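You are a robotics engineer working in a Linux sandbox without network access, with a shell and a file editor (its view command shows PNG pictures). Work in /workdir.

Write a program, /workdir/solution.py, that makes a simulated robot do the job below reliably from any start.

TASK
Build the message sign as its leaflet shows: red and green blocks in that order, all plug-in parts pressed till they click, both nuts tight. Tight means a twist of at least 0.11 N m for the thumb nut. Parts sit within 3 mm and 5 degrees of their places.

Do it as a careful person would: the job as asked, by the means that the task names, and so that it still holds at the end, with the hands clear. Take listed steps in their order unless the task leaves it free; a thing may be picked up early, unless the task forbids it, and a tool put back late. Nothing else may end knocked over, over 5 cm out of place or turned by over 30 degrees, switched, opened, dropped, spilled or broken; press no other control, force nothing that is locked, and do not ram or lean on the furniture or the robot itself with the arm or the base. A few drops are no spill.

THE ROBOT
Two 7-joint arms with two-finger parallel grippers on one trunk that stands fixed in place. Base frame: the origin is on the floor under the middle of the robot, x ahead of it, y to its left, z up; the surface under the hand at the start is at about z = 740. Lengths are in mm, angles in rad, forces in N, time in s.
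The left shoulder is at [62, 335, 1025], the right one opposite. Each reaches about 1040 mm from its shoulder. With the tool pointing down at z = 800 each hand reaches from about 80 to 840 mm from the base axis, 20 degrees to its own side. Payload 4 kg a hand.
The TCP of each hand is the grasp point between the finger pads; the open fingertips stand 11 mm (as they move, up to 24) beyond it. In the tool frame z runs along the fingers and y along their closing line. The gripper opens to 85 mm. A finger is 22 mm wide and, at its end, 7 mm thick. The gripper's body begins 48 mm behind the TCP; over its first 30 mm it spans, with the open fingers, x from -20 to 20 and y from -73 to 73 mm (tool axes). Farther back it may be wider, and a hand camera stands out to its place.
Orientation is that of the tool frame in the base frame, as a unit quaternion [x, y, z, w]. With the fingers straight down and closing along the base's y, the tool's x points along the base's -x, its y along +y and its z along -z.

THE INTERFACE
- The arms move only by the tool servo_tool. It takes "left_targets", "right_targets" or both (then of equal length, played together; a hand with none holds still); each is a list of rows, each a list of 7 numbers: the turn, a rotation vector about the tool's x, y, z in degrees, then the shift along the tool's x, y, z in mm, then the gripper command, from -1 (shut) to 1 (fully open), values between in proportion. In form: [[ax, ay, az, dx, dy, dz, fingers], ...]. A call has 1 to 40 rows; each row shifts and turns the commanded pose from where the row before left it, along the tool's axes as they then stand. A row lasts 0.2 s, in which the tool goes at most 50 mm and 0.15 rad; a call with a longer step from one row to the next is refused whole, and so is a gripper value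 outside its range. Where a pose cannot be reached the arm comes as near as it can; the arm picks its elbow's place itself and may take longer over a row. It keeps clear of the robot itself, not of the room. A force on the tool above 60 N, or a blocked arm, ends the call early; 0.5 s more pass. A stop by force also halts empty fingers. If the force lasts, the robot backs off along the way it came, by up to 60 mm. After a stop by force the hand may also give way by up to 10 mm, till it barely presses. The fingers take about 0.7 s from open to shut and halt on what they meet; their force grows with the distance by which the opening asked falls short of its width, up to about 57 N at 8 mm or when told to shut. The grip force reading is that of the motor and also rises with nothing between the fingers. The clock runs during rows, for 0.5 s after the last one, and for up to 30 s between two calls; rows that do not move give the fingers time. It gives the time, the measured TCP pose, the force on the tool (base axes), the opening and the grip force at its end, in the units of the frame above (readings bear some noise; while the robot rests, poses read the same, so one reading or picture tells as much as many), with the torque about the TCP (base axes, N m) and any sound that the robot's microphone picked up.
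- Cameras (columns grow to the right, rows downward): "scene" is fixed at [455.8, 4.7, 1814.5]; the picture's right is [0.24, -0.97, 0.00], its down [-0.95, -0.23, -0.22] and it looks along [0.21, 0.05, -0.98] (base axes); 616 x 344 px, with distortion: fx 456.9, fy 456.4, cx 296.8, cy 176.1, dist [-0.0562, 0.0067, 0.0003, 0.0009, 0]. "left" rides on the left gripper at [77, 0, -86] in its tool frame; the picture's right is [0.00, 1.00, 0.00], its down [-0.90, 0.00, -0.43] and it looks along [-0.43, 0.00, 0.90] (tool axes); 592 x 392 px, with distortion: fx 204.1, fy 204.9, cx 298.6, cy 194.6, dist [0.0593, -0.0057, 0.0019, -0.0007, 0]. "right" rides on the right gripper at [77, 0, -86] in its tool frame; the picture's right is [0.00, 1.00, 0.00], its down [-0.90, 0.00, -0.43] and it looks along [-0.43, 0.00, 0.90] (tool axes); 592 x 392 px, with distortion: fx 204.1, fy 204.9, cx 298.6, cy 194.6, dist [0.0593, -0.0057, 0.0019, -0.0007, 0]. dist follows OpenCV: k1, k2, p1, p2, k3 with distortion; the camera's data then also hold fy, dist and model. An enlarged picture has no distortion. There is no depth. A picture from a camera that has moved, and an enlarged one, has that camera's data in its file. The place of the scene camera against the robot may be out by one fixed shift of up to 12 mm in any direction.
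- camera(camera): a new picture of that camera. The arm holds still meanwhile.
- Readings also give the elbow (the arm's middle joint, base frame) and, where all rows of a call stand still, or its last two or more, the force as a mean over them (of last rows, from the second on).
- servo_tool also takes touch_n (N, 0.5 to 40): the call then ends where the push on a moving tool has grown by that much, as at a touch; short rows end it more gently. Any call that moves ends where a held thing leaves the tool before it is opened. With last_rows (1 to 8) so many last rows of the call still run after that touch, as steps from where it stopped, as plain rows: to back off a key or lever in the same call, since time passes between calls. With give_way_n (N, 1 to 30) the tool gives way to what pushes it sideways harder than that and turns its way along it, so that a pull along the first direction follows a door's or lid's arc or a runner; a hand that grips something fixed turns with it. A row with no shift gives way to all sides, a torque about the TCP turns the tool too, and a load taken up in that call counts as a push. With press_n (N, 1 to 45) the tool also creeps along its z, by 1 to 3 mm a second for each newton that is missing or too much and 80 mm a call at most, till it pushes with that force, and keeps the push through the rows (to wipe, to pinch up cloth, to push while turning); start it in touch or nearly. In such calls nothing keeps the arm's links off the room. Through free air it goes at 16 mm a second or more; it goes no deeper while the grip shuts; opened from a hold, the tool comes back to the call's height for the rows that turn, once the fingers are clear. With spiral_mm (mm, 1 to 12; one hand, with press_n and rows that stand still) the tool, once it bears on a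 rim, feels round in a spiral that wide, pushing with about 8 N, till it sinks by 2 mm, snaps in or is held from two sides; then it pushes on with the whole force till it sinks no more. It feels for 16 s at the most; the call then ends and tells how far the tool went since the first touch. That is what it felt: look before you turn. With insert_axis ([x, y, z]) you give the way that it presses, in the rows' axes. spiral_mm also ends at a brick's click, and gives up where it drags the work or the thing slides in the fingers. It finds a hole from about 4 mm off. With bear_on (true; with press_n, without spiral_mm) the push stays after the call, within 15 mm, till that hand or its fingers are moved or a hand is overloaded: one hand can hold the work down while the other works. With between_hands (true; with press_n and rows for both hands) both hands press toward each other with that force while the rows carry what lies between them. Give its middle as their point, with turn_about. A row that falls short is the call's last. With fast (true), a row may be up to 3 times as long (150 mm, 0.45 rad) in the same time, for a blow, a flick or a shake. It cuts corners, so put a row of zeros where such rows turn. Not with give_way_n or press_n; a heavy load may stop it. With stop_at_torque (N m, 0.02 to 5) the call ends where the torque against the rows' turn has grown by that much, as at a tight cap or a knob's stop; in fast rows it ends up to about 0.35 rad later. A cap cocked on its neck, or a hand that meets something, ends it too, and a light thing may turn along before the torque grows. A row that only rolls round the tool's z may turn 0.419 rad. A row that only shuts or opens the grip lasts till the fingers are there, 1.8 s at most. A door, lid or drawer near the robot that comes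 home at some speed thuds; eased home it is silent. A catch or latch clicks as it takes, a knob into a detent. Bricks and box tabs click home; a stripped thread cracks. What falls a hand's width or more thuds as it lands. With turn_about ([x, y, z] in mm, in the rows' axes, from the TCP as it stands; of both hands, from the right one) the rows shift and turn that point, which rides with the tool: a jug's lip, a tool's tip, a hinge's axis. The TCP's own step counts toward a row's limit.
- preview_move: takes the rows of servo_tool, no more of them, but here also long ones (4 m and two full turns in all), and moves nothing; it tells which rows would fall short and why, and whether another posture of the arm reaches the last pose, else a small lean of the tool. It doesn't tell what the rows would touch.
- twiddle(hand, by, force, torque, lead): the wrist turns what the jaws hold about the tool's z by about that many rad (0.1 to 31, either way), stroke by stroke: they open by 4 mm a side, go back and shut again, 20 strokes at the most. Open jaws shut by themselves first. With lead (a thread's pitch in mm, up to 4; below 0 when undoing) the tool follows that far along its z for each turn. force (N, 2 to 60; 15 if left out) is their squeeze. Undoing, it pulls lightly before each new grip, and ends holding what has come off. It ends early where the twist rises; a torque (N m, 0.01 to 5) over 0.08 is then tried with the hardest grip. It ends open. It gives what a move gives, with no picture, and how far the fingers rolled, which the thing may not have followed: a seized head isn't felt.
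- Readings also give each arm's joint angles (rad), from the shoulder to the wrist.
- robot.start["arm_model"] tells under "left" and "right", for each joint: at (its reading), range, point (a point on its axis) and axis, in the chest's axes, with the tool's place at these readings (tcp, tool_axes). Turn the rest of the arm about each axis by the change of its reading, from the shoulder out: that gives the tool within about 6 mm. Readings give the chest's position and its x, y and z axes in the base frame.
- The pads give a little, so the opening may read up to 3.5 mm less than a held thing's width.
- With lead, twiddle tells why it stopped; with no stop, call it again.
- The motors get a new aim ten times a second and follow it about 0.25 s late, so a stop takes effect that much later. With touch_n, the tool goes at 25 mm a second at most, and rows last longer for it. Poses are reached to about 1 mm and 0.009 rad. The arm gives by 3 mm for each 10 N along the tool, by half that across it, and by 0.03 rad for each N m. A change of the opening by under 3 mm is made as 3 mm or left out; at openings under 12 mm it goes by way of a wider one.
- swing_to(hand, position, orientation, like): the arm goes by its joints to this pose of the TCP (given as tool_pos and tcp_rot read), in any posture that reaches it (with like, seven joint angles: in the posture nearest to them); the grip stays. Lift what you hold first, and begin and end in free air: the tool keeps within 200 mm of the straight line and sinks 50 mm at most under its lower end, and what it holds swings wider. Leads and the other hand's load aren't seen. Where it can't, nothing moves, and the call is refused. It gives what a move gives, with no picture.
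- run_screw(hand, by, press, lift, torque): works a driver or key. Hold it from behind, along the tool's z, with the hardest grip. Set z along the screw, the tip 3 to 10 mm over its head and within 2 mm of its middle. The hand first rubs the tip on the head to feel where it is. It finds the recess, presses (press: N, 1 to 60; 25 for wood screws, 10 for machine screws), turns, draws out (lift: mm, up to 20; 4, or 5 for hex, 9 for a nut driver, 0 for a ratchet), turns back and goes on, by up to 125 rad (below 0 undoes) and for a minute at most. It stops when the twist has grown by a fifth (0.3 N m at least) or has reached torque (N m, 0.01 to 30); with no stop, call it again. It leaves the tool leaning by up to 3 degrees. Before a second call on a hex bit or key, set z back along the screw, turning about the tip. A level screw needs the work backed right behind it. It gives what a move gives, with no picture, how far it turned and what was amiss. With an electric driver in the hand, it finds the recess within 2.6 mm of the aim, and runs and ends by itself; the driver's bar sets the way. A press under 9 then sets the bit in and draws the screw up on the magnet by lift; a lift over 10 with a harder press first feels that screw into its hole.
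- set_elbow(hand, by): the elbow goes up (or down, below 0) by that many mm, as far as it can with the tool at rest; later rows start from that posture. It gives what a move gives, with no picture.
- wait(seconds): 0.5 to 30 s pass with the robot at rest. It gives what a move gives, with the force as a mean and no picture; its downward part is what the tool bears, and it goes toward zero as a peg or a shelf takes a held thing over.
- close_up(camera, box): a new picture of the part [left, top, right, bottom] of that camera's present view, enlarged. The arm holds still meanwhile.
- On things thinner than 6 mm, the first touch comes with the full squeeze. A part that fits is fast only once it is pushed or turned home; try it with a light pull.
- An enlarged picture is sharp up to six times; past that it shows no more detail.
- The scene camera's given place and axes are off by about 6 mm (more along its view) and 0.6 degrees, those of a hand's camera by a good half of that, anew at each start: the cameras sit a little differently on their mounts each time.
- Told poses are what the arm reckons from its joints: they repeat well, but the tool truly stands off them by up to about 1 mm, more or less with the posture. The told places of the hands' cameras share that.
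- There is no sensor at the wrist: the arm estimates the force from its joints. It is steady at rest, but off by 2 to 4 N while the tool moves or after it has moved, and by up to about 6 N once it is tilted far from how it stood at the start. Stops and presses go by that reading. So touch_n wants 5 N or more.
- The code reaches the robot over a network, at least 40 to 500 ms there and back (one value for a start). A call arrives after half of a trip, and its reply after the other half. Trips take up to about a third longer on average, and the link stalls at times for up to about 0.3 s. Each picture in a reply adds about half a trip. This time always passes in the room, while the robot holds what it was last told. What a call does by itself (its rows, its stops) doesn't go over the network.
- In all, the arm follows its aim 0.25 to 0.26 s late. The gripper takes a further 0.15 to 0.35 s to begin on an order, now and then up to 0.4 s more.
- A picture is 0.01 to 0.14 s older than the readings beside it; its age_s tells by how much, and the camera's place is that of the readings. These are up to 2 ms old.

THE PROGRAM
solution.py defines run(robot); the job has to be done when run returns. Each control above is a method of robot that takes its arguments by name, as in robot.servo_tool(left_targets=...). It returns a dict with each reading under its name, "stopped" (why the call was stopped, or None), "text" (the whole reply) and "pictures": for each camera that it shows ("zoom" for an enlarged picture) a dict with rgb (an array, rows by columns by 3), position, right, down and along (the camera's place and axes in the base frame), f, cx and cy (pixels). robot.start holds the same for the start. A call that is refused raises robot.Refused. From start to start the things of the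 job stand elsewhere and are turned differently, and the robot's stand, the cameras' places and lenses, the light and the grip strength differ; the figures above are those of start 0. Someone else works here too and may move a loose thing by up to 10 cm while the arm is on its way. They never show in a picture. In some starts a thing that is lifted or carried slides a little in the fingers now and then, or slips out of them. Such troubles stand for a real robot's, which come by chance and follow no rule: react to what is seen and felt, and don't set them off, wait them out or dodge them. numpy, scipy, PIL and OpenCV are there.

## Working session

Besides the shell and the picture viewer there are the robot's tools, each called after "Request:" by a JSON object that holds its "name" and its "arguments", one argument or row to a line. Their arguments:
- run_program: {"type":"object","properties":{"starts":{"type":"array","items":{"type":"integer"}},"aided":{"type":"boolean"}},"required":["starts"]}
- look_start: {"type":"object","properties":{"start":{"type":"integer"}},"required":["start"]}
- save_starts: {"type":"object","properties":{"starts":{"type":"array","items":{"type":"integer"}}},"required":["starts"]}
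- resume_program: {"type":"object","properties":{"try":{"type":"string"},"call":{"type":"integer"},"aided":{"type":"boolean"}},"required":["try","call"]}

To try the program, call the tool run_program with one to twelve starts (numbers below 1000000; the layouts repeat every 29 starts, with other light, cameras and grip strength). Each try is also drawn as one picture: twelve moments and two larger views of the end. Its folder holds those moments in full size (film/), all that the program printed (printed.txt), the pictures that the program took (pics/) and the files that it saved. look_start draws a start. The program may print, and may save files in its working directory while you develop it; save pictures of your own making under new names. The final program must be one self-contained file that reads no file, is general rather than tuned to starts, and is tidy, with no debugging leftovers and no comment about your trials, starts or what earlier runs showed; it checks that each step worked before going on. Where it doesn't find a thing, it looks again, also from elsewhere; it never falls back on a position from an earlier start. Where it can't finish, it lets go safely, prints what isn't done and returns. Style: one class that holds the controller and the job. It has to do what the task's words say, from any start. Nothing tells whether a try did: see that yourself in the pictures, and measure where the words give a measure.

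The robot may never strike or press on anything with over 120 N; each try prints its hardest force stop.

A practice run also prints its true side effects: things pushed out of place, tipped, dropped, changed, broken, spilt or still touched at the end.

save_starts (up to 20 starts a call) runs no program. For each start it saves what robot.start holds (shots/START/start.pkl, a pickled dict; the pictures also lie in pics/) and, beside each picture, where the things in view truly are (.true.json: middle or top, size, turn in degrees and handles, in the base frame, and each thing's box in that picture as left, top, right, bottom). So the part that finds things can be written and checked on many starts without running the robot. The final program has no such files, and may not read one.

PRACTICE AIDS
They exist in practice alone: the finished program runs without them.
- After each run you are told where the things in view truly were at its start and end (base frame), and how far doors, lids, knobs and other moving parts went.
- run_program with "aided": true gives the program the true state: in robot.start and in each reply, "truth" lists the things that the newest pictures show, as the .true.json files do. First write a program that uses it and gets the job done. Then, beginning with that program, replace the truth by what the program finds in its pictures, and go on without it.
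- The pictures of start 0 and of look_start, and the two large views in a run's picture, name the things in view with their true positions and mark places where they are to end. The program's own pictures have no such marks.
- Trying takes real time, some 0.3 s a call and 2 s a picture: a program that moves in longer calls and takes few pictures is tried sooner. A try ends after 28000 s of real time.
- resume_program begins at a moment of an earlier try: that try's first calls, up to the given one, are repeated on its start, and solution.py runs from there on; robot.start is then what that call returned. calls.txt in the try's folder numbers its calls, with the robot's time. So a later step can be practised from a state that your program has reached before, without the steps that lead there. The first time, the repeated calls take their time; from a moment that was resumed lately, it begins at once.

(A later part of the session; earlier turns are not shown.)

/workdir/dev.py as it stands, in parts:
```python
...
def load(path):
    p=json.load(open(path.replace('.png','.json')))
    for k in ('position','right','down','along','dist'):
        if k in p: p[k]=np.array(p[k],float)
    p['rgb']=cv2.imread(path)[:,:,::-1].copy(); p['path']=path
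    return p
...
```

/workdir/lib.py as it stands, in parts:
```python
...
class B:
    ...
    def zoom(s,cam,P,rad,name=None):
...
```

```bash
cd /workdir && ls runs/086_start167/pics | grep -v json | tr '\n' ' '; echo; cat pic.py; grep -n "twiddle" runs/086_start167/calls.txt
```

```text
000_left.png 000_right.png 000_scene.png 008_zoom.png 011_zoom.png 013_zoom.png 015_zoom.png 020_zoom.png 023_zoom.png 025_zoom.png 031_zoom.png 034_zoom.png 036_zoom.png 039_zoom.png 042_zoom.png 046_zoom.png 048_zoom.png 050_zoom.png 053_zoom.png 059_zoom.png 061_zoom.png 063_zoom.png 067_zoom.png 070_zoom.png 073_zoom.png 075_zoom.png 077_zoom.png 080_zoom.png 085_zoom.png 089_zoom.png 095_zoom.png 104_zoom.png 106_zoom.png 108_zoom.png 113_zoom.png 118_zoom.png 128_zoom.png 135_zoom.png 139_zoom.png 145_zoom.png 150_zoom.png 165_zoom.png 169_zoom.png 173_zoom.png 179_zoom.png 196_zoom.png 201_zoom.png 205_zoom.png 210_zoom.png 228_zoom.png 232_zoom.png 237_zoom.png 243_zoom.png 259_zoom.png 263_zoom.png 267_zoom.png 273_zoom.png 282_zoom.png 290_zoom.png 294_zoom.png 299_zoom.png 319_zoom.png 323_zoom.png 327_zoom.png 333_zoom.png 342_zoom.png 350_zoom.png 354_zoom.png 359_zoom.png 379_zoom.png 382_zoom.png 386_zoom.png 391_zoom.png 400_zoom.png 408_zoom.png 413_zoom.png 418_zoom.png 433_zoom.png 437_zoom.png 442_zoom.png 447_zoom.png 464_zoom.png 466_zoom.png 470_zoom.png 475_zoom.png 484_zoom.png 486_zoom.png 492_zoom.png 501_zoom.png 503_zoom.png 507_zoom.png 513_zoom.png 522_zoom.png 524_zoom.png 537_zoom.png 539_zoom.png 548_zoom.png 550_zoom.png 554_zoom.png 559_zoom.png 569_zoom.png 571_zoom.png 580_zoom.png 583_zoom.png 588_zoom.png 593_zoom.png 601_zoom.png 608_zoom.png 612_zoom.png 617_zoom.png 638_zoom.png 645_zoom.png 649_zoom.png 654_zoom.png 659_zoom.png 673_zoom.png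 
import glob,sys
def pics(run):
    calls=[int(l.split()[0]) for l in open(run+'/calls.txt') if 'close_up' in l]
    fs=sorted(glob.glob(run+'/pics/*zoom.png'),key=lambda f:int(f.split('/')[-1].split('_')[0]))
    return dict(zip(calls,fs)) if len(calls)==len(fs) else (print('MISMATCH',len(calls),len(fs)),dict(zip(calls[::-1],fs[::-1])))[1]
if __name__=='__main__':
    from mont import mont
    P=pics(sys.argv[1]); a,b=int(sys.argv[2]),int(sys.argv[3]); ks=sorted(k for k in P if a<=k<=b); print(ks)
    n=int(sys.argv[4]) if sys.argv[4:] else 3
    mont([P[k] for k in ks],'tmp/m.png',n,1290//n)
580:580 947.2 s twiddle
581:581 1018.8 s twiddle
582:582 1054.2 s twiddle
612:612 1165.3 s twiddle
613:613 1236.9 s twiddle
614:614 1263.1 s twiddle
```

```bash
cd /workdir && cat > tmp/open_sign.py <<'EOF'
import sys,glob,json,cv2,numpy as np
sys.path.insert(0,'.')
signs={167:(677,-61,-90),168:(609,-122,-88),170:(666,-50,-84),174:(636,-12,-84),175:(590,-10,-88),176:(643,0,-90),178:(652,-111,-90)}
rows=[]
for s,(x,y,yaw) in signs.items():
    fs=sorted(glob.glob(f'runs/086_start{s}/pics/*zoom.png'),key=lambda f:int(f.split('/')[-1].split('_')[0]))
    u,v=np.meshgrid(np.linspace(-180,180,900),np.linspace(40,-40,200))
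    a=np.radians(yaw); ex=np.array([np.cos(a),np.sin(a),0]); ey=np.array([-np.sin(a),np.cos(a),0])
    P=np.array([x,y,769.])+u[...,None]*ex+v[...,None]*ey
    best=[]
    for f in fs[len(fs)//2:]:
        c=json.load(open(f[:-4]+'.json')); im=cv2.imread(f)
        d=P-np.array(c['position']); z=d@np.array(c['along'])
        px=(c['cx']+c['f']*(d@np.array(c['right']))/z).astype('f4'); py=(c['cy']+c['f']*(d@np.array(c['down']))/z).astype('f4')
        w=cv2.remap(im,px,py,cv2.INTER_LINEAR); w[z<=0]=0
        b,g,r=[w[...,i].astype(float) for i in range(3)]
        yel=((r>1.6*b+20)&(g>1.3*b+10)&(r>g))
        red=((r>1.6*g)&(r>60))
        best.append(([ (yel[:,sl].mean()>0.03)*red[:,sl].mean()*(w[:,sl].sum(2)>0).mean() for sl in (slice(0,450),slice(450,900))],w))
    L=max(best,key=lambda t:t[0][0])[1]; R=max(best,key=lambda t:t[0][1])[1]
    row=np.hstack([L[:,:450],R[:,450:]]); row=cv2.resize(row,None,fx=.7,fy=.7)
    cv2.putText(row,str(s),(2,14),0,.5,(255,255,255),1); rows.append(row)
rows.append(rows[0]*0)
cv2.imwrite('tmp/m.png',np.hstack([np.vstack(rows[:4]),np.vstack(rows[4:8])]))
EOF
python3 tmp/open_sign.py
```

```text
(no output)
```

View /workdir/tmp/m.png

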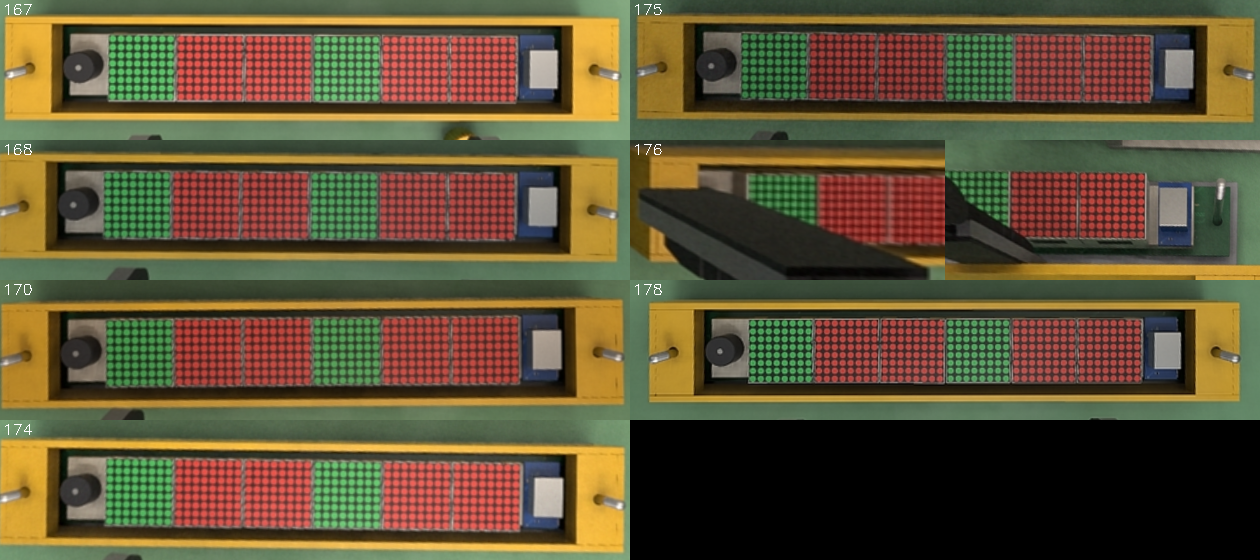

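```bash
cd /workdir && sed -e 's/^signs=.*/signs={176:(643,0,-90)}/' -e '/L=max/,$d' tmp/open_sign.py > tmp/os2.py && cat >> tmp/os2.py <<'EOF'
    ws=[cv2.resize(w,None,fx=.45,fy=.45) for _,w in best if (w.sum(2)>0).mean()>0.9]
    ws+= [ws[0]*0]*(-len(ws)%3)
    cv2.imwrite('tmp/m.png',np.vstack([np.hstack(ws[i:i+3]) for i in range(0,len(ws),3)]))
EOF
python3 tmp/os2.py
```

```text
(no output)
```

View /workdir/tmp/m.png

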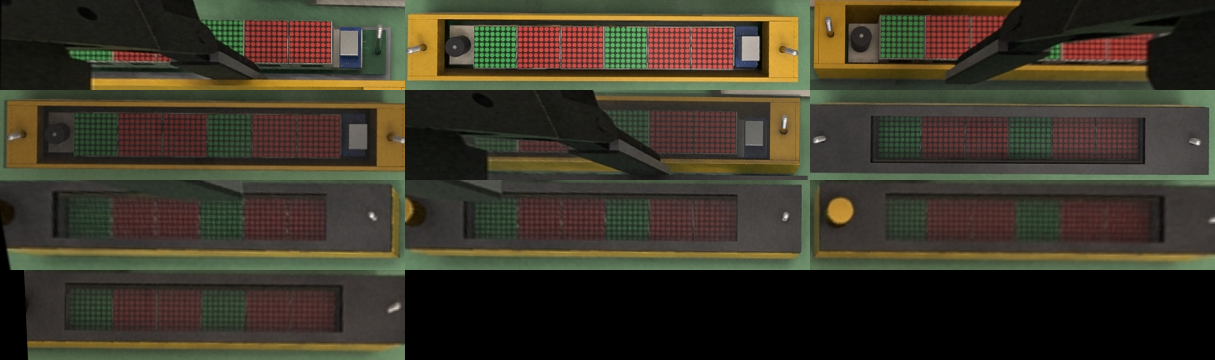

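```bash
cd /workdir && sed -n 128,560p solution.py
```

```text
    x, y = np.meshgrid(np.arange(low[0], high[0], cell), np.arange(low[1], high[1], cell), indexing="ij")
    return np.dstack([x, y, np.full_like(x, z)])


def around(point, half):
    return np.asarray(point, float) + [[half * i, half * j, 0] for i in (-1, 1) for j in (-1, 1)]


# The parts

def outline(x, y, z, length, width, wall=0.0, hollow=False, steps=(1.0, 3.0)):
    """Edge samples of a rectangle: point, normal away from the material, height of the wall below."""
    rows = []
    for axis, (across, along) in enumerate(((length, width), (width, length))):
        spread = np.linspace(-along / 2 + 0.8, along / 2 - 0.8, int(along / steps[axis]))
        for side in (-1, 1):
            edge = np.zeros((len(spread), 6))
            edge[:, axis], edge[:, 1 - axis] = side * across / 2, spread
            edge[:, 3 + axis] = -side if hollow else side
            rows.append(edge + (x, y, z, 0, 0, wall))
    return np.vstack(rows)


def circle(x, y, z, radius, wall=0.0, hollow=False, count=24):
    """Edge samples of a circle, as in outline."""
    bearing = (np.arange(count) + 0.5) * 2 * np.pi / count
    spokes = np.stack([np.cos(bearing), np.sin(bearing)], 1)
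    return np.column_stack([spokes * radius + (x, y), np.full(count, z), -spokes if hollow else spokes,
                            np.full(count, wall)])


def edges_in(mix, *groups):
    """Edge samples together with the mix of red, green and blue in which their material is the brighter side."""
    rows = np.vstack(groups)
    return np.column_stack([rows, np.tile(mix, (len(rows), 1))])


def drum(radius, length):
    """Edge samples of a drum that lies along x."""
    edges = outline(0, 0, radius, length, 2 * radius, steps=(0.7, 0.7))
    rise = np.sqrt(radius ** 2 - edges[:, 1] ** 2)
    return edges + np.outer(rise, (0, 0, 1, 0, 0, 2))


def pins(length):
    """Edge samples of the two golden rows of pins of a part that lies on its back."""
    return edges_in((1, 0, -1), *(outline(x, 0, 14, 2.5, length, 5, steps=(0.6, 1)) for x in (-12.9, 12.9)))


def panel(height):
    """Edge samples of the outside of a layer of the sign."""
    return outline(0, 0, height, 344, 58, height)


def stud_holes(z):
    return [circle(x, 0, z, 2.95, hollow=True, count=32) for x in (-STUD, STUD)]


def grasp_at(x, z, width, lean):
    """The tool with its fingertips at a place and its camera on the +x side, toward which the fingers lean."""
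    axes = turn((0, -lean, 0)) @ turn((0, 0, 180)) @ DOWN
    return frame(np.array([x, 0, z]) - axes[:, 2] * tip_depth(width), axes)


def tipping(size, period, edges, turns, tips, lean, pivot, by):
    """A part that lies the wrong way up. Taken at one of some turns, with the fingertips at a place and the camera
    leaning low, it is tipped by so many degrees onto a pivot, from which it settles on its next side."""
    tool = grasp_at(*tips, size[1], -lean)
    return dict(size=size, width=size[1], tips=max(3, size[2] - 18), lies=0, period=period, edges=edges,
                ways=[(yaw, tool, size[1]) for yaw in turns],
                tipped=frame((0, 0, 0), turn((0, -by, 0))) @ frame((-pivot[0], 0, -pivot[1])))


BLOCKS = ("red", "green")
PLUG_IN = (*BLOCKS, "buzzer", "card")
STUD, STUD_TOP = 158.0, 48.0
SLOTS = 38.6 * (2.5 - np.arange(6))
END_SLOT = 131.8
RAIL = 105.0
DOT_PITCH = 4.673
DOTS = [circle(*(DOT_PITCH * (np.array(dot) - 3.5)), 14, 1.93, count=8) for dot in np.ndindex(8, 8)]

# A part's frame has its origin in the middle of its underside, and the jaws close along its y.
# width: between the jaws; tips: height of the fingertips on it; rough: both of these for only moving it;
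# lies, seat: height of its underside on the table and in the sign; period: the turn after which it looks the same
# from above (0: any); clear, entered: the heights over its seat above which it touches nothing, and below which it
# has found its opening; floor: the level of colour below which its edges are ignored; shows: the least match;
# side: the width of a frame's long side.
BLOCK = dict(size=(38, 38, 14), width=38, tips=3.5, lies=0, seat=15, period=90, clear=11, entered=2.8, floor=0)
OVERTURNED_BLOCK = tipping((38, 38, 14), 180,
                           np.vstack([pins(20), edges_in((0.5, 0, 0.5), outline(0, 0, 9, 38, 38, steps=(1, 1)))]),
                           range(0, 360, 90), (-5, 9), 45, (-19, 9), 108)
TOPPLED_BLOCK = tipping((14, 38, 38), 180, edges_in((0.5, 0, 0.5), outline(0, 0, 38, 9, 38, steps=(0.8, 0.5))),
                        (0, 180), (-3, 20), 30, (-6, 0), 72)
PARTS = {
    "plate": dict(size=(344, 58, 8), width=58, tips=2, lies=0, seat=0, period=180,
                  edges=edges_in((0, -0.55, 1), outline(0, 0, 8, 344, 58))),
    "board": dict(size=(332, 44, 8), width=44, tips=-2.5, lies=14, seat=12, period=360, clear=42, entered=3.5,
                  rough=(36, 3),
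                  edges=edges_in((1, 0, 0), outline(0, 0, 8, 286, 36), circle(END_SLOT, 0, 6.9, 3.2, hollow=True),
                                 *[outline(x, y, 6.9, 12.4 if x == -END_SLOT else 20.4, 2.9, hollow=True)
                                   for x in (*SLOTS, -END_SLOT) for y in (-12.9, 12.9)])),
    "surround": dict(size=(344, 58, 24), width=58, tips=6, lies=0, seat=8, period=180, clear=36, entered=3.5, side=4,
                     edges=edges_in((1, 0, -1), panel(24), *stud_holes(24),
                                    outline(0, 0, 24, 292, 50, 24, True, (99, 3)))),
    "window": dict(size=(344, 58, 3), width=58, tips=-3, lies=14, seat=32, period=180, clear=22, entered=6.5,
                   edges=edges_in((0.7, -1.6, 0.25), outline(0, 0, 3, 344, 58), *stud_holes(3))),
    "bezel": dict(size=(344, 58, 5), width=58, tips=-2, lies=14, seat=35, period=180, clear=19, entered=5.5, side=9.4,
                  edges=edges_in((0.25, -1, 0.25), panel(5), outline(0, 0, 5, 220, 39.2, 5, True, (99, 3)))),
    "rest": dict(size=(220, 72, 14), lies=0, period=180,
                 edges=edges_in((1, 0, 0), outline(0, 0, 3, 200, 72, steps=(99, 3)),
                                *[outline(x, 0, 14, 10, 72, 11, steps=(1, 1)) for x in (-RAIL, RAIL)])),
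    "holder": dict(size=(30, 30, 10), width=30, tips=2.5, lies=0, period=90,
                   edges=edges_in((1, 0, 0), outline(0, 0, 10, 30, 30, steps=(1, 1)),
                                  circle(0, 0, 10, 4, hollow=True))),
    "red": dict(BLOCK, edges=edges_in((1, -1, 0), *DOTS)),
    "green": dict(BLOCK, edges=edges_in((-1, 1, 0), *DOTS)),
    "card": dict(size=(20, 38, 14), width=21.6, tips=7.7, lies=0, seat=15, period=180, clear=11, entered=6.5,
                 rough=(38, 3.5),
                 edges=np.vstack([edges_in((-0.5, -0.5, 1), outline(0, 0, 6.6, 20, 38, 1.6, steps=(1, 1))),
                                  edges_in((1, 0, 0), outline(0, 0, 14, 15.4, 21.6, steps=(1, 1)))])),
    "buzzer": dict(size=(18, 18, 15), width=18, tips=6.5, lies=0, seat=15, period=0, clear=11, entered=3.6, shows=0.65,
                   edges=edges_in((0, -1, 0), circle(0, 0, 14.5, 8.95, 9.5, count=48),
                                  circle(0, 0, 15, 1.5, hollow=True, count=32))),
    "nut": dict(size=(22, 22, 15), width=21.5, tips=4, lies=0, seat=40, period=0, clear=14, entered=6,
                edges=edges_in((1, 0, -1), circle(0, 0, 14.3, 10.6, 14, count=64))),
    "overturned red": OVERTURNED_BLOCK,
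    "overturned green": OVERTURNED_BLOCK,
    "toppled red": TOPPLED_BLOCK,
    "toppled green": TOPPLED_BLOCK,
    "overturned card": tipping((38, 20, 14), 180,
                               np.vstack([edges_in((-0.5, -0.5, 1), outline(0, 0, 9, 38, 20, 1.6, steps=(1, 1))),
                                          pins(12)]),
                               (0, 180), (-5, 9), 45, (-19, 9), 108),
    "overturned buzzer": tipping((18, 18, 15), 0,
                                 np.vstack([edges_in((0, -1, 0), circle(0, 0, 9.5, 8.95, 9.5, count=48)),
                                            edges_in((1, 0, -1), circle(0, 0, 15, 2.9, count=32))]),
                                 range(0, 360, 30), (-2, 6.3), 30, (-9, 0), 72),
    "toppled buzzer": tipping((20, 18, 18), 360,
                              edges_in((0.6, -1, 0), drum(9, 9.5), outline(-7.5, 0, 9, 5.5, 6, steps=(0.7, 0.4))),
                              [0], (-1, 9), 40, (-10.25, 0), 90),
    "overturned nut": tipping((22, 21.5, 15), 0,
                              edges_in((1, 0, -1), circle(0, 0, 14.3, 10.6, 14, count=64),
                                       circle(0, 0, 15, 2.7, hollow=True)),
                              range(0, 360, 30), (-2, 7), 30, (-11, 0), 72),
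    "toppled nut": tipping((15, 21.5, 22), 180, edges_in((1, 0, -1), drum(10.7, 15)), [0], (0, 9), 30, (-7.5, 0), 72),
}
NAMES = {"plate": "back plate", "board": "driver board", "red": "red block", "green": "green block",
         "buzzer": "buzzer", "card": "controller card", "surround": "surround", "window": "window", "bezel": "bezel",
         "nut": "thumb nut", "holder": "buzzer holder"}
NAMES.update({posture: NAMES[posture.split()[-1]] for posture in PARTS if " " in posture})


# Finding parts in pictures

SHOWS = 0.45  # the least match at which a part counts as seen
STRAY = 115  # mm that a part may come to lie from where its fall was noticed
CELL = 2.0
GRID = level_grid((300, -720), (1060, 620), TABLE + 12, CELL)
MAT = np.float32([105, 145, 108])
GROUNDS = ("mat", "paper", "dark")
# Seen from above, each small part fills the first radius and is clear of the second.
SMALL = {"red": (19, 29), "green": (19, 29), "card": (19, 24), "buzzer": (9, 14), "nut": (11, 16), "holder": (15, 23)}
# From afar a block shows only its outline.
OUTLINES = {"card": PARTS["card"], "holder": PARTS["holder"],
            "red": dict(BLOCK, edges=edges_in((1, -1, 0), outline(0, 0, 14, 37, 37, steps=(1, 1)))),
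            "green": dict(BLOCK, edges=edges_in((-1, 1, -1), outline(0, 0, 14, 37, 37, steps=(1, 1))))}


def sample(view, image, points):
    """Values of an image of this view at points in the room, and whether they are in the picture."""
    pixels = project(view, points).astype(np.float32)
    inside = np.all((pixels > 1.5) & (pixels < np.array(image.shape[1::-1]) - 2.5), -1)
    values = cv2.remap(image, pixels[..., 0], pixels[..., 1], cv2.INTER_CUBIC, borderMode=cv2.BORDER_REPLICATE)
    return values, inside


def hidden(view, points):
    """Which points lie behind one of the boxes that stand in this view."""
    covered = np.zeros(np.shape(points)[:-1], bool)
    for pose, half in view.get("boxes", ()):
        back = np.linalg.inv(pose)
        eye = apply(back, view["pose"][:3, 3])
        ray = apply(back, points) - eye + 1e-9
        first, second = (-np.asarray(half) - eye) / ray, (np.asarray(half) - eye) / ray
        enter, leave = np.minimum(first, second).max(-1), np.maximum(first, second).min(-1)
        covered |= (enter < np.minimum(leave, 1)) & (leave > 0)
    return covered


def silhouette(view, edges, pose):
    """The part's edge samples as this view sees them: a wall that faces the camera ends at its foot."""
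    normals = edges[:, 3:5] @ pose[:3, :2].T
    facing = np.sum(normals * (view["pose"][:3, 3] - apply(pose, edges[:, :3])), 1) > 0
    return edges[:, :3] - np.outer(facing * edges[:, 5], UP), normals


def slopes(view, mix, floor, grid, blur):
    """Directions of the steps in a mix of colours on a level grid of points, each of about unit length."""
    values, inside = sample(view, np.float32(np.maximum(view["rgb"] @ mix, floor)), grid)
    values = cv2.GaussianBlur(values, (0, 0), blur)
    slope = np.dstack(np.gradient(values)) * blur * 2.5
    seen = cv2.erode((inside & ~hidden(view, grid)).astype(np.uint8), np.ones((5, 5), np.uint8))
    return slope / (np.linalg.norm(slope, axis=2, keepdims=True) + 8) * seen[..., None], seen


def search(part, views, guess, reach, yaws, cell, allowed=None, tilts=((0, 0),)):
    """The pose near a guess at which the part's edges best match the views, and how well (up to 1). The part is
    tried with each tilt about the middle of its top."""
    top = guess[2, 3] + part["size"][2]
    radius = int(np.hypot(*part["size"][:2]) / 2 / cell * 1.15 + 12 / cell)
    margin = np.asarray(reach) + radius * cell
    grid = level_grid(guess[:2, 3] - margin, guess[:2, 3] + margin, top, cell)
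    mix = part["edges"][0, 6:]
    edges = part["edges"][np.all(part["edges"][:, 6:] == mix, 1)]
    fields = [slopes(view, mix, part.get("floor", -np.inf), grid, 1.3) for view in views]
    count = sum(seen for _, seen in fields).astype(np.float32)
    field = (sum(slope for slope, _ in fields) / np.maximum(count, 1)[..., None]).astype(np.float32)
    field = np.dstack([field, np.minimum(count, 1)])
    places = grid[radius:-radius, radius:-radius]
    best, free = (-1.0, guess), allowed is None or allowed(places)
    for yaw, tilt in product(yaws, tilts):
        pose = level(*guess[:2, 3], top, yaw) @ frame((0, 0, 0), turn((*tilt, 0))) @ frame((0, 0, -part["size"][2]))
        local, normals = silhouette(views[0], edges, pose)
        points = apply(pose, local if len(views) == 1 else edges[:, :3])
        if len(views) == 1:
            rays = points - views[0]["pose"][:3, 3]
            points = points + rays * (top - points[:, 2:]) / rays[:, 2:]
            normals = np.cross(rays, np.cross(pose[:3, 2], normals))[:, :2] * np.sign(-rays @ pose[:3, 2:3])
            normals /= np.linalg.norm(normals, axis=1, keepdims=True)
        cells = np.clip(np.round((points[:, :2] - guess[:2, 3]) / cell).astype(int) + radius, 0, 2 * radius)
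        kernel = np.zeros((2 * radius + 1, 2 * radius + 1, 3), np.float32)
        np.add.at(kernel, tuple(cells.T), np.column_stack([-normals[:, :2], np.ones(len(cells))]) / len(cells))
        along, across, seen = (cv2.matchTemplate(field[..., k], kernel[..., k], cv2.TM_CCORR) for k in range(3))
        score = np.where(free, (along + across) / np.maximum(seen, 0.8 * seen.max() + 1e-6), -1)
        peak = np.unravel_index(np.argmax(score), score.shape)
        if score[peak] > best[0]:
            best = (float(score[peak]), shifted(pose, (*(places[peak][:2] - guess[:2, 3]), 0)))
    return best[1], best[0]


def edge_hits(view, part, pose, span):
    """Looks across each visible edge sample for the step of colour nearest to it."""
    local, normals = silhouette(view, part["edges"], pose)
    points = apply(pose, local)
    pixel = np.linalg.norm(points - view["pose"][:3, 3], axis=1).mean() / view["f"]
    pace = pixel / 3
    offsets = np.arange(-int((span + 3 * pixel) / pace), int((span + 3 * pixel) / pace) + 1) * pace
    colours, inside = sample(view, np.float32(view["rgb"]), points[:, None] + offsets[:, None] * normals[:, None])
    values = np.maximum(np.einsum("ijk,ik->ij", colours, part["edges"][:, 6:]), part.get("floor", -np.inf))
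    visible = inside[:, np.abs(offsets) <= span].all(1) & ~hidden(view, points)
    drop = -gaussian_filter1d(values, 2.5, axis=1, order=1) * 8
    crest = (drop >= np.roll(drop, 1, 1)) & (drop > np.roll(drop, -1, 1)) & (np.abs(offsets) <= span + pixel / 2)
    merit = np.where(crest, drop, 0) * np.exp(-0.5 * (offsets / (span + pixel)) ** 2)
    peak = np.clip(np.argmax(merit, 1), 1, len(offsets) - 2)
    before, at, after = (drop[np.arange(len(peak)), peak + k] for k in (-1, 0, 1))
    found = visible & (merit.max(1) > 4)
    offset = offsets[peak] + pace * np.clip((before - after) / np.minimum(2 * (before - 2 * at + after), -1e-6), -1, 1)
    hits = points + offset[:, None] * normals
    planes = np.cross(hits - view["pose"][:3, 3], np.cross(pose[:3, 2], normals))
    planes /= np.linalg.norm(planes, axis=1, keepdims=True)
    rows = np.column_stack([local, hits, planes, np.sum(planes * normals, 1), at / (at + 15), np.full(len(at), pixel)])
    return rows[found], int(visible.sum())


def fit(part, views, guess, doubt, spans=(2.0, 1.0, 0.5)):
    """Fits the part's pose to the edges in the views. Doubt is that of the guess, in the part's axes (mm,
    degrees). Returns the pose and the share of visible edges that agree."""
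    pose, spread, agree = guess, 0.0, 0.0
    prior = np.diag(1 / np.r_[doubt, 0.1] ** 2)
    for span in spans:
        found = [edge_hits(view, part, pose, span) for view in views]
        rows, visible = np.vstack([rows for rows, _ in found]), sum(count for _, count in found)
        if len(rows) < 12:
            return guess, 0.0
        local, hits, planes, (lean, strength, pixel) = rows[:, :3], rows[:, 3:6], rows[:, 6:9], rows[:, 9:].T
        for scale in np.geomspace(span, max(span / 4, 0.12), 6):
            miss = np.sum(planes * (apply(pose, local) - hits), 1) + spread * lean
            own = planes @ pose[:3, :3]
            slope = np.column_stack([own, np.radians(np.cross(local, own)), lean])
            weight = strength / (1 + (miss / scale) ** 2) ** 2 / pixel ** 2
            change = np.linalg.inv(guess) @ pose
            normal = slope.T @ (weight[:, None] * slope) + prior
            step = -np.linalg.solve(normal, slope.T @ (weight * miss)
                                    + prior @ np.r_[change[:3, 3], turn_of(change[:3, :3]), spread])
            pose, spread = pose @ frame(step[:3], turn(step[3:6])), spread + step[6]
        agree = np.sum(np.abs(miss) < 0.15 + 0.6 * pixel) / visible
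    return pose, float(agree)


def is_long(kind):
    return PARTS[kind]["size"][0] > 100


def corners(kind, margin=0.0):
    length, width, height = PARTS[kind]["size"]
    return np.array([(i * (length / 2 + margin), j * (width / 2 + margin), z)
                     for i in (-1, 1) for j in (-1, 1) for z in (0, height)])


def body(kind, pose, margin=0.0):
    """The box that a part fills."""
    half = np.array(PARTS[kind]["size"]) / 2
    return pose @ frame((0, 0, half[2])), half + margin


def grasp_of(kind):
    """The tool in a part's frame. A long part is held near enough to one end for the camera to see it."""
    return grasp_at(70.0 * is_long(kind), PARTS[kind]["tips"], PARTS[kind]["width"], 0)


def rough_grasps(kind, pose):
    """Ways to take a part from wherever it lies: its turn, the tool on it and the width to hold. What leans on
    something else may also be taken off its middle, and a block by its upper half."""
    part = PARTS[kind]
    width, tips = part.get("rough", (part["width"], part["tips"]))
    if is_long(kind):
        return [(yaw, grasp_at(x, max(tips, table), width, 0), width)
                for yaw in (0, 180) for x in (0, 35, 70, 130, -35, -70, -130)
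                for table in [TABLE - 1 - apply(pose @ spin(yaw), (x, 0, 0))[2] + (width / 2 + 12) * abs(pose[2, 1])]
                if table < part["size"][2] - 2]
    holds = [*product([0], [tips], (0, 15, 25, 35, 45, 55)), (-6, tips, 0), (6, tips, 0)]
    if not lies_level(kind, pose, 0):
        depths = (tips, 7.5) if kind in BLOCKS else (tips,)
        holds += product(np.array((-1, 0, 1)) * part["size"][0] / 5, depths, range(-45, 46, 15))
    return [(yaw, grasp_at(x, max(z, 1.5 + 11 * np.sin(np.radians(abs(lean)))), across, lean), across)
            for yaw in range(0, 360, {0: 30, 360: 180}.get(part["period"], 90)) for x, z, lean in holds
            for across in [part["size"][0] if yaw % 180 else width]]


def side_grasps(kind):
    """Ways to take a frame by one long side, with a finger in its opening."""
    part = PARTS[kind]
    return [(yaw, level(0, y * (part["width"] - part["side"]) / 2, 0) @ grasp_at(x, max(part["tips"], 0.7), 10, 0),
             part["side"]) for yaw, y, x in product((0, 180), (-1, 1), (0, 45, 85, -45, -85)) if "side" in part]


def lies_level(kind, pose, height):
    """Whether a part's underside is at this height over the table."""
    return np.abs(apply(pose, corners(kind))[::2, 2] - TABLE - height).max() < 2.5


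def agreement(part, views, pose, chosen):
    """The share of some of a part's edges that the views show where a pose has them."""
    doubt = (0.3, 0.2, 0.1, 0.01, 0.01, 0.01)
    return fit(dict(part, edges=part["edges"][chosen]), views, pose, doubt, spans=(1.0,))[1]


def locate(kind, view, guess, reach, swing, part=None):
    """A part that lies level within reach (mm) and swing (degrees) of a guess: its pose and how well it shows.
    The sides of a long part match wherever it lies along them, so its ends have to show too."""
    part = part or PARTS[kind]
    cell, pace = (1.0, 0.5) if is_long(kind) else (0.5, 3.0)
    yaws = yaw_of(guess) + pace * np.arange(-(swing // pace), swing // pace + 1) if part["period"] else [yaw_of(guess)]
    rough, score = search(part, [view], guess, (reach, reach), yaws, cell)
    pose, agree = fit(part, [view], rough, (2, 2, 0.4, 0.1, 0.1, 2 if part["period"] else 0.01),
                      spans=(2 * cell, cell * 1.2, 0.5))
    if is_long(kind):
        agree = min(agree, 1.6 * agreement(part, [view], pose, np.abs(part["edges"][:, 3]) > 0.7))
    return level(*pose[:2, 3], guess[2, 3], yaw_of(pose)), min(score, agree)


def locate_fallen(kind, views, guess, allowed, askew):
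    """A part that has strayed from a guess, lying level or perhaps askew and on other things: its pose and how well
    it shows. Each match in one view is tried at several depths against all views, and counts less if it shows in
    one alone. A tie goes to the usual way of lying."""
    part, found = PARTS[kind], []
    if is_long(kind):
        cell, yaws = 1.5, yaw_of(guess) + np.arange(-40, 41)
        layers = [(8, [(0, 0), (-10, 0), (10, 0), (0, -3), (0, 3)]), (30, [(0, 0)]),
                  (18, [*product((-36, -20, 0, 20, 36), (-6, 0, 6))])]
    else:
        cell, pace = 0.8, max(5, part["period"] / 30)
        yaws = yaw_of(guess) + np.arange(-part["period"] / 2, part["period"] / 2 + 0.1, pace)
        layers = [(5, [leaning(heading, by) for heading in range(0, 360, 30) for by in (18, 33, 48)]),
                  (18, [(0, 0)]), (38, [(0, 0)])]
    spans = (3 * cell, 2 * cell, 0.6)

    def match(view, height, tilts):
        return search(part, [view], level(*guess[:2, 3], TABLE + height), (STRAY, STRAY), yaws, cell, allowed, tilts)[0]

    for view in views:
        for height in {0, part["lies"]}:
            pose, agree = fit(part, views, match(view, height, [(0, 0)]), (3, 3, 0.4, 0.1, 0.1, 3), spans)
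            found.append((pose, agree + 0.05))
        for rough in (match(view, *layer) for layer in layers if askew):
            ray = rough[:3, 3] - view["pose"][:3, 3]
            found += [fit(part, views, shifted(rough, ray * depth / ray[2]), (3, 3, 3, 6, 6, 3), spans)
                      for depth in range(-12, 13, 4)]

    def merit(pose, agree):
        seen = sum(edge_hits(view, part, pose, 0.6)[1] for view in views) / len(part["edges"])
        middle = part["size"][2] / 2
        return agree * min(seen / 1.6, 1) - (apply(pose, middle * UP)[2] < TABLE + middle - 2.5)

    return max(((pose, merit(pose, agree)) for pose, agree in found), key=lambda match: match[1])


def stud_offset(view, foot):
    """How far a stud, bright against the bezel, stands from the place expected for its foot; zero if unclear."""
    middle = foot + 3.2 * UP
    grid = level_grid(middle[:2] - 9, middle[:2] + 9.1, middle[2], 0.2)
    light = np.uint8(np.clip(sample(view, np.float32(view["rgb"].mean(2)), grid)[0], 0, 255))
    bright = morph(morph(light > 1.25 * cv2.medianBlur(light, 61) + 4, cv2.MORPH_OPEN, 3), cv2.MORPH_CLOSE, 7)
    labels = cv2.connectedComponents(np.uint8(bright))[1]
    blob = bright & (labels == labels[len(labels) // 2, len(labels) // 2])
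    if not 22 < blob.sum() * 0.2 ** 2 < 45:
        return np.zeros(3)
    return grid[blob].mean(0) - middle

def from_above(view, grid):
    """The view's colours on a level grid, balanced so that the mat looks as usual, and which cells it sees."""
    colours, inside = sample(view, np.float32(view["rgb"]), grid)
    colours, seen = np.maximum(colours, 0), inside & ~hidden(view, grid)
    green = seen & (colours[..., 1] > 1.12 * colours[..., ::2].max(-1))
    return colours * (MAT / np.median(colours[green], 0) if green.sum() > 200 else 1), seen


def ramp(value, low, high):
    return np.clip((value - low) / (high - low), 0, 1)


def morph(mask, operation, size):
    return cv2.morphologyEx(np.uint8(mask), operation, np.ones((int(size),) * 2, np.uint8)) > 0


def shades(colours):
    """How much each cell looks like the mat, like paper and like each kind of small part, from 0 to 1."""
    fine = np.log(colours[..., 1] + 20)
    grain = cv2.medianBlur(np.float32(np.abs(fine - cv2.medianBlur(np.float32(fine), 3))), 5)
    red, green, blue = np.moveaxis(np.log(cv2.GaussianBlur(colours, (0, 0), 0.6) + 8), -1, 0)
    grey = ramp(abs(green - red), 0.24, 0.14) * ramp(abs(green - blue), 0.3, 0.15)
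    paper, dark = ramp(green, 4.8, 5.0) * grey, ramp(green, 4.5, 4.2)
```

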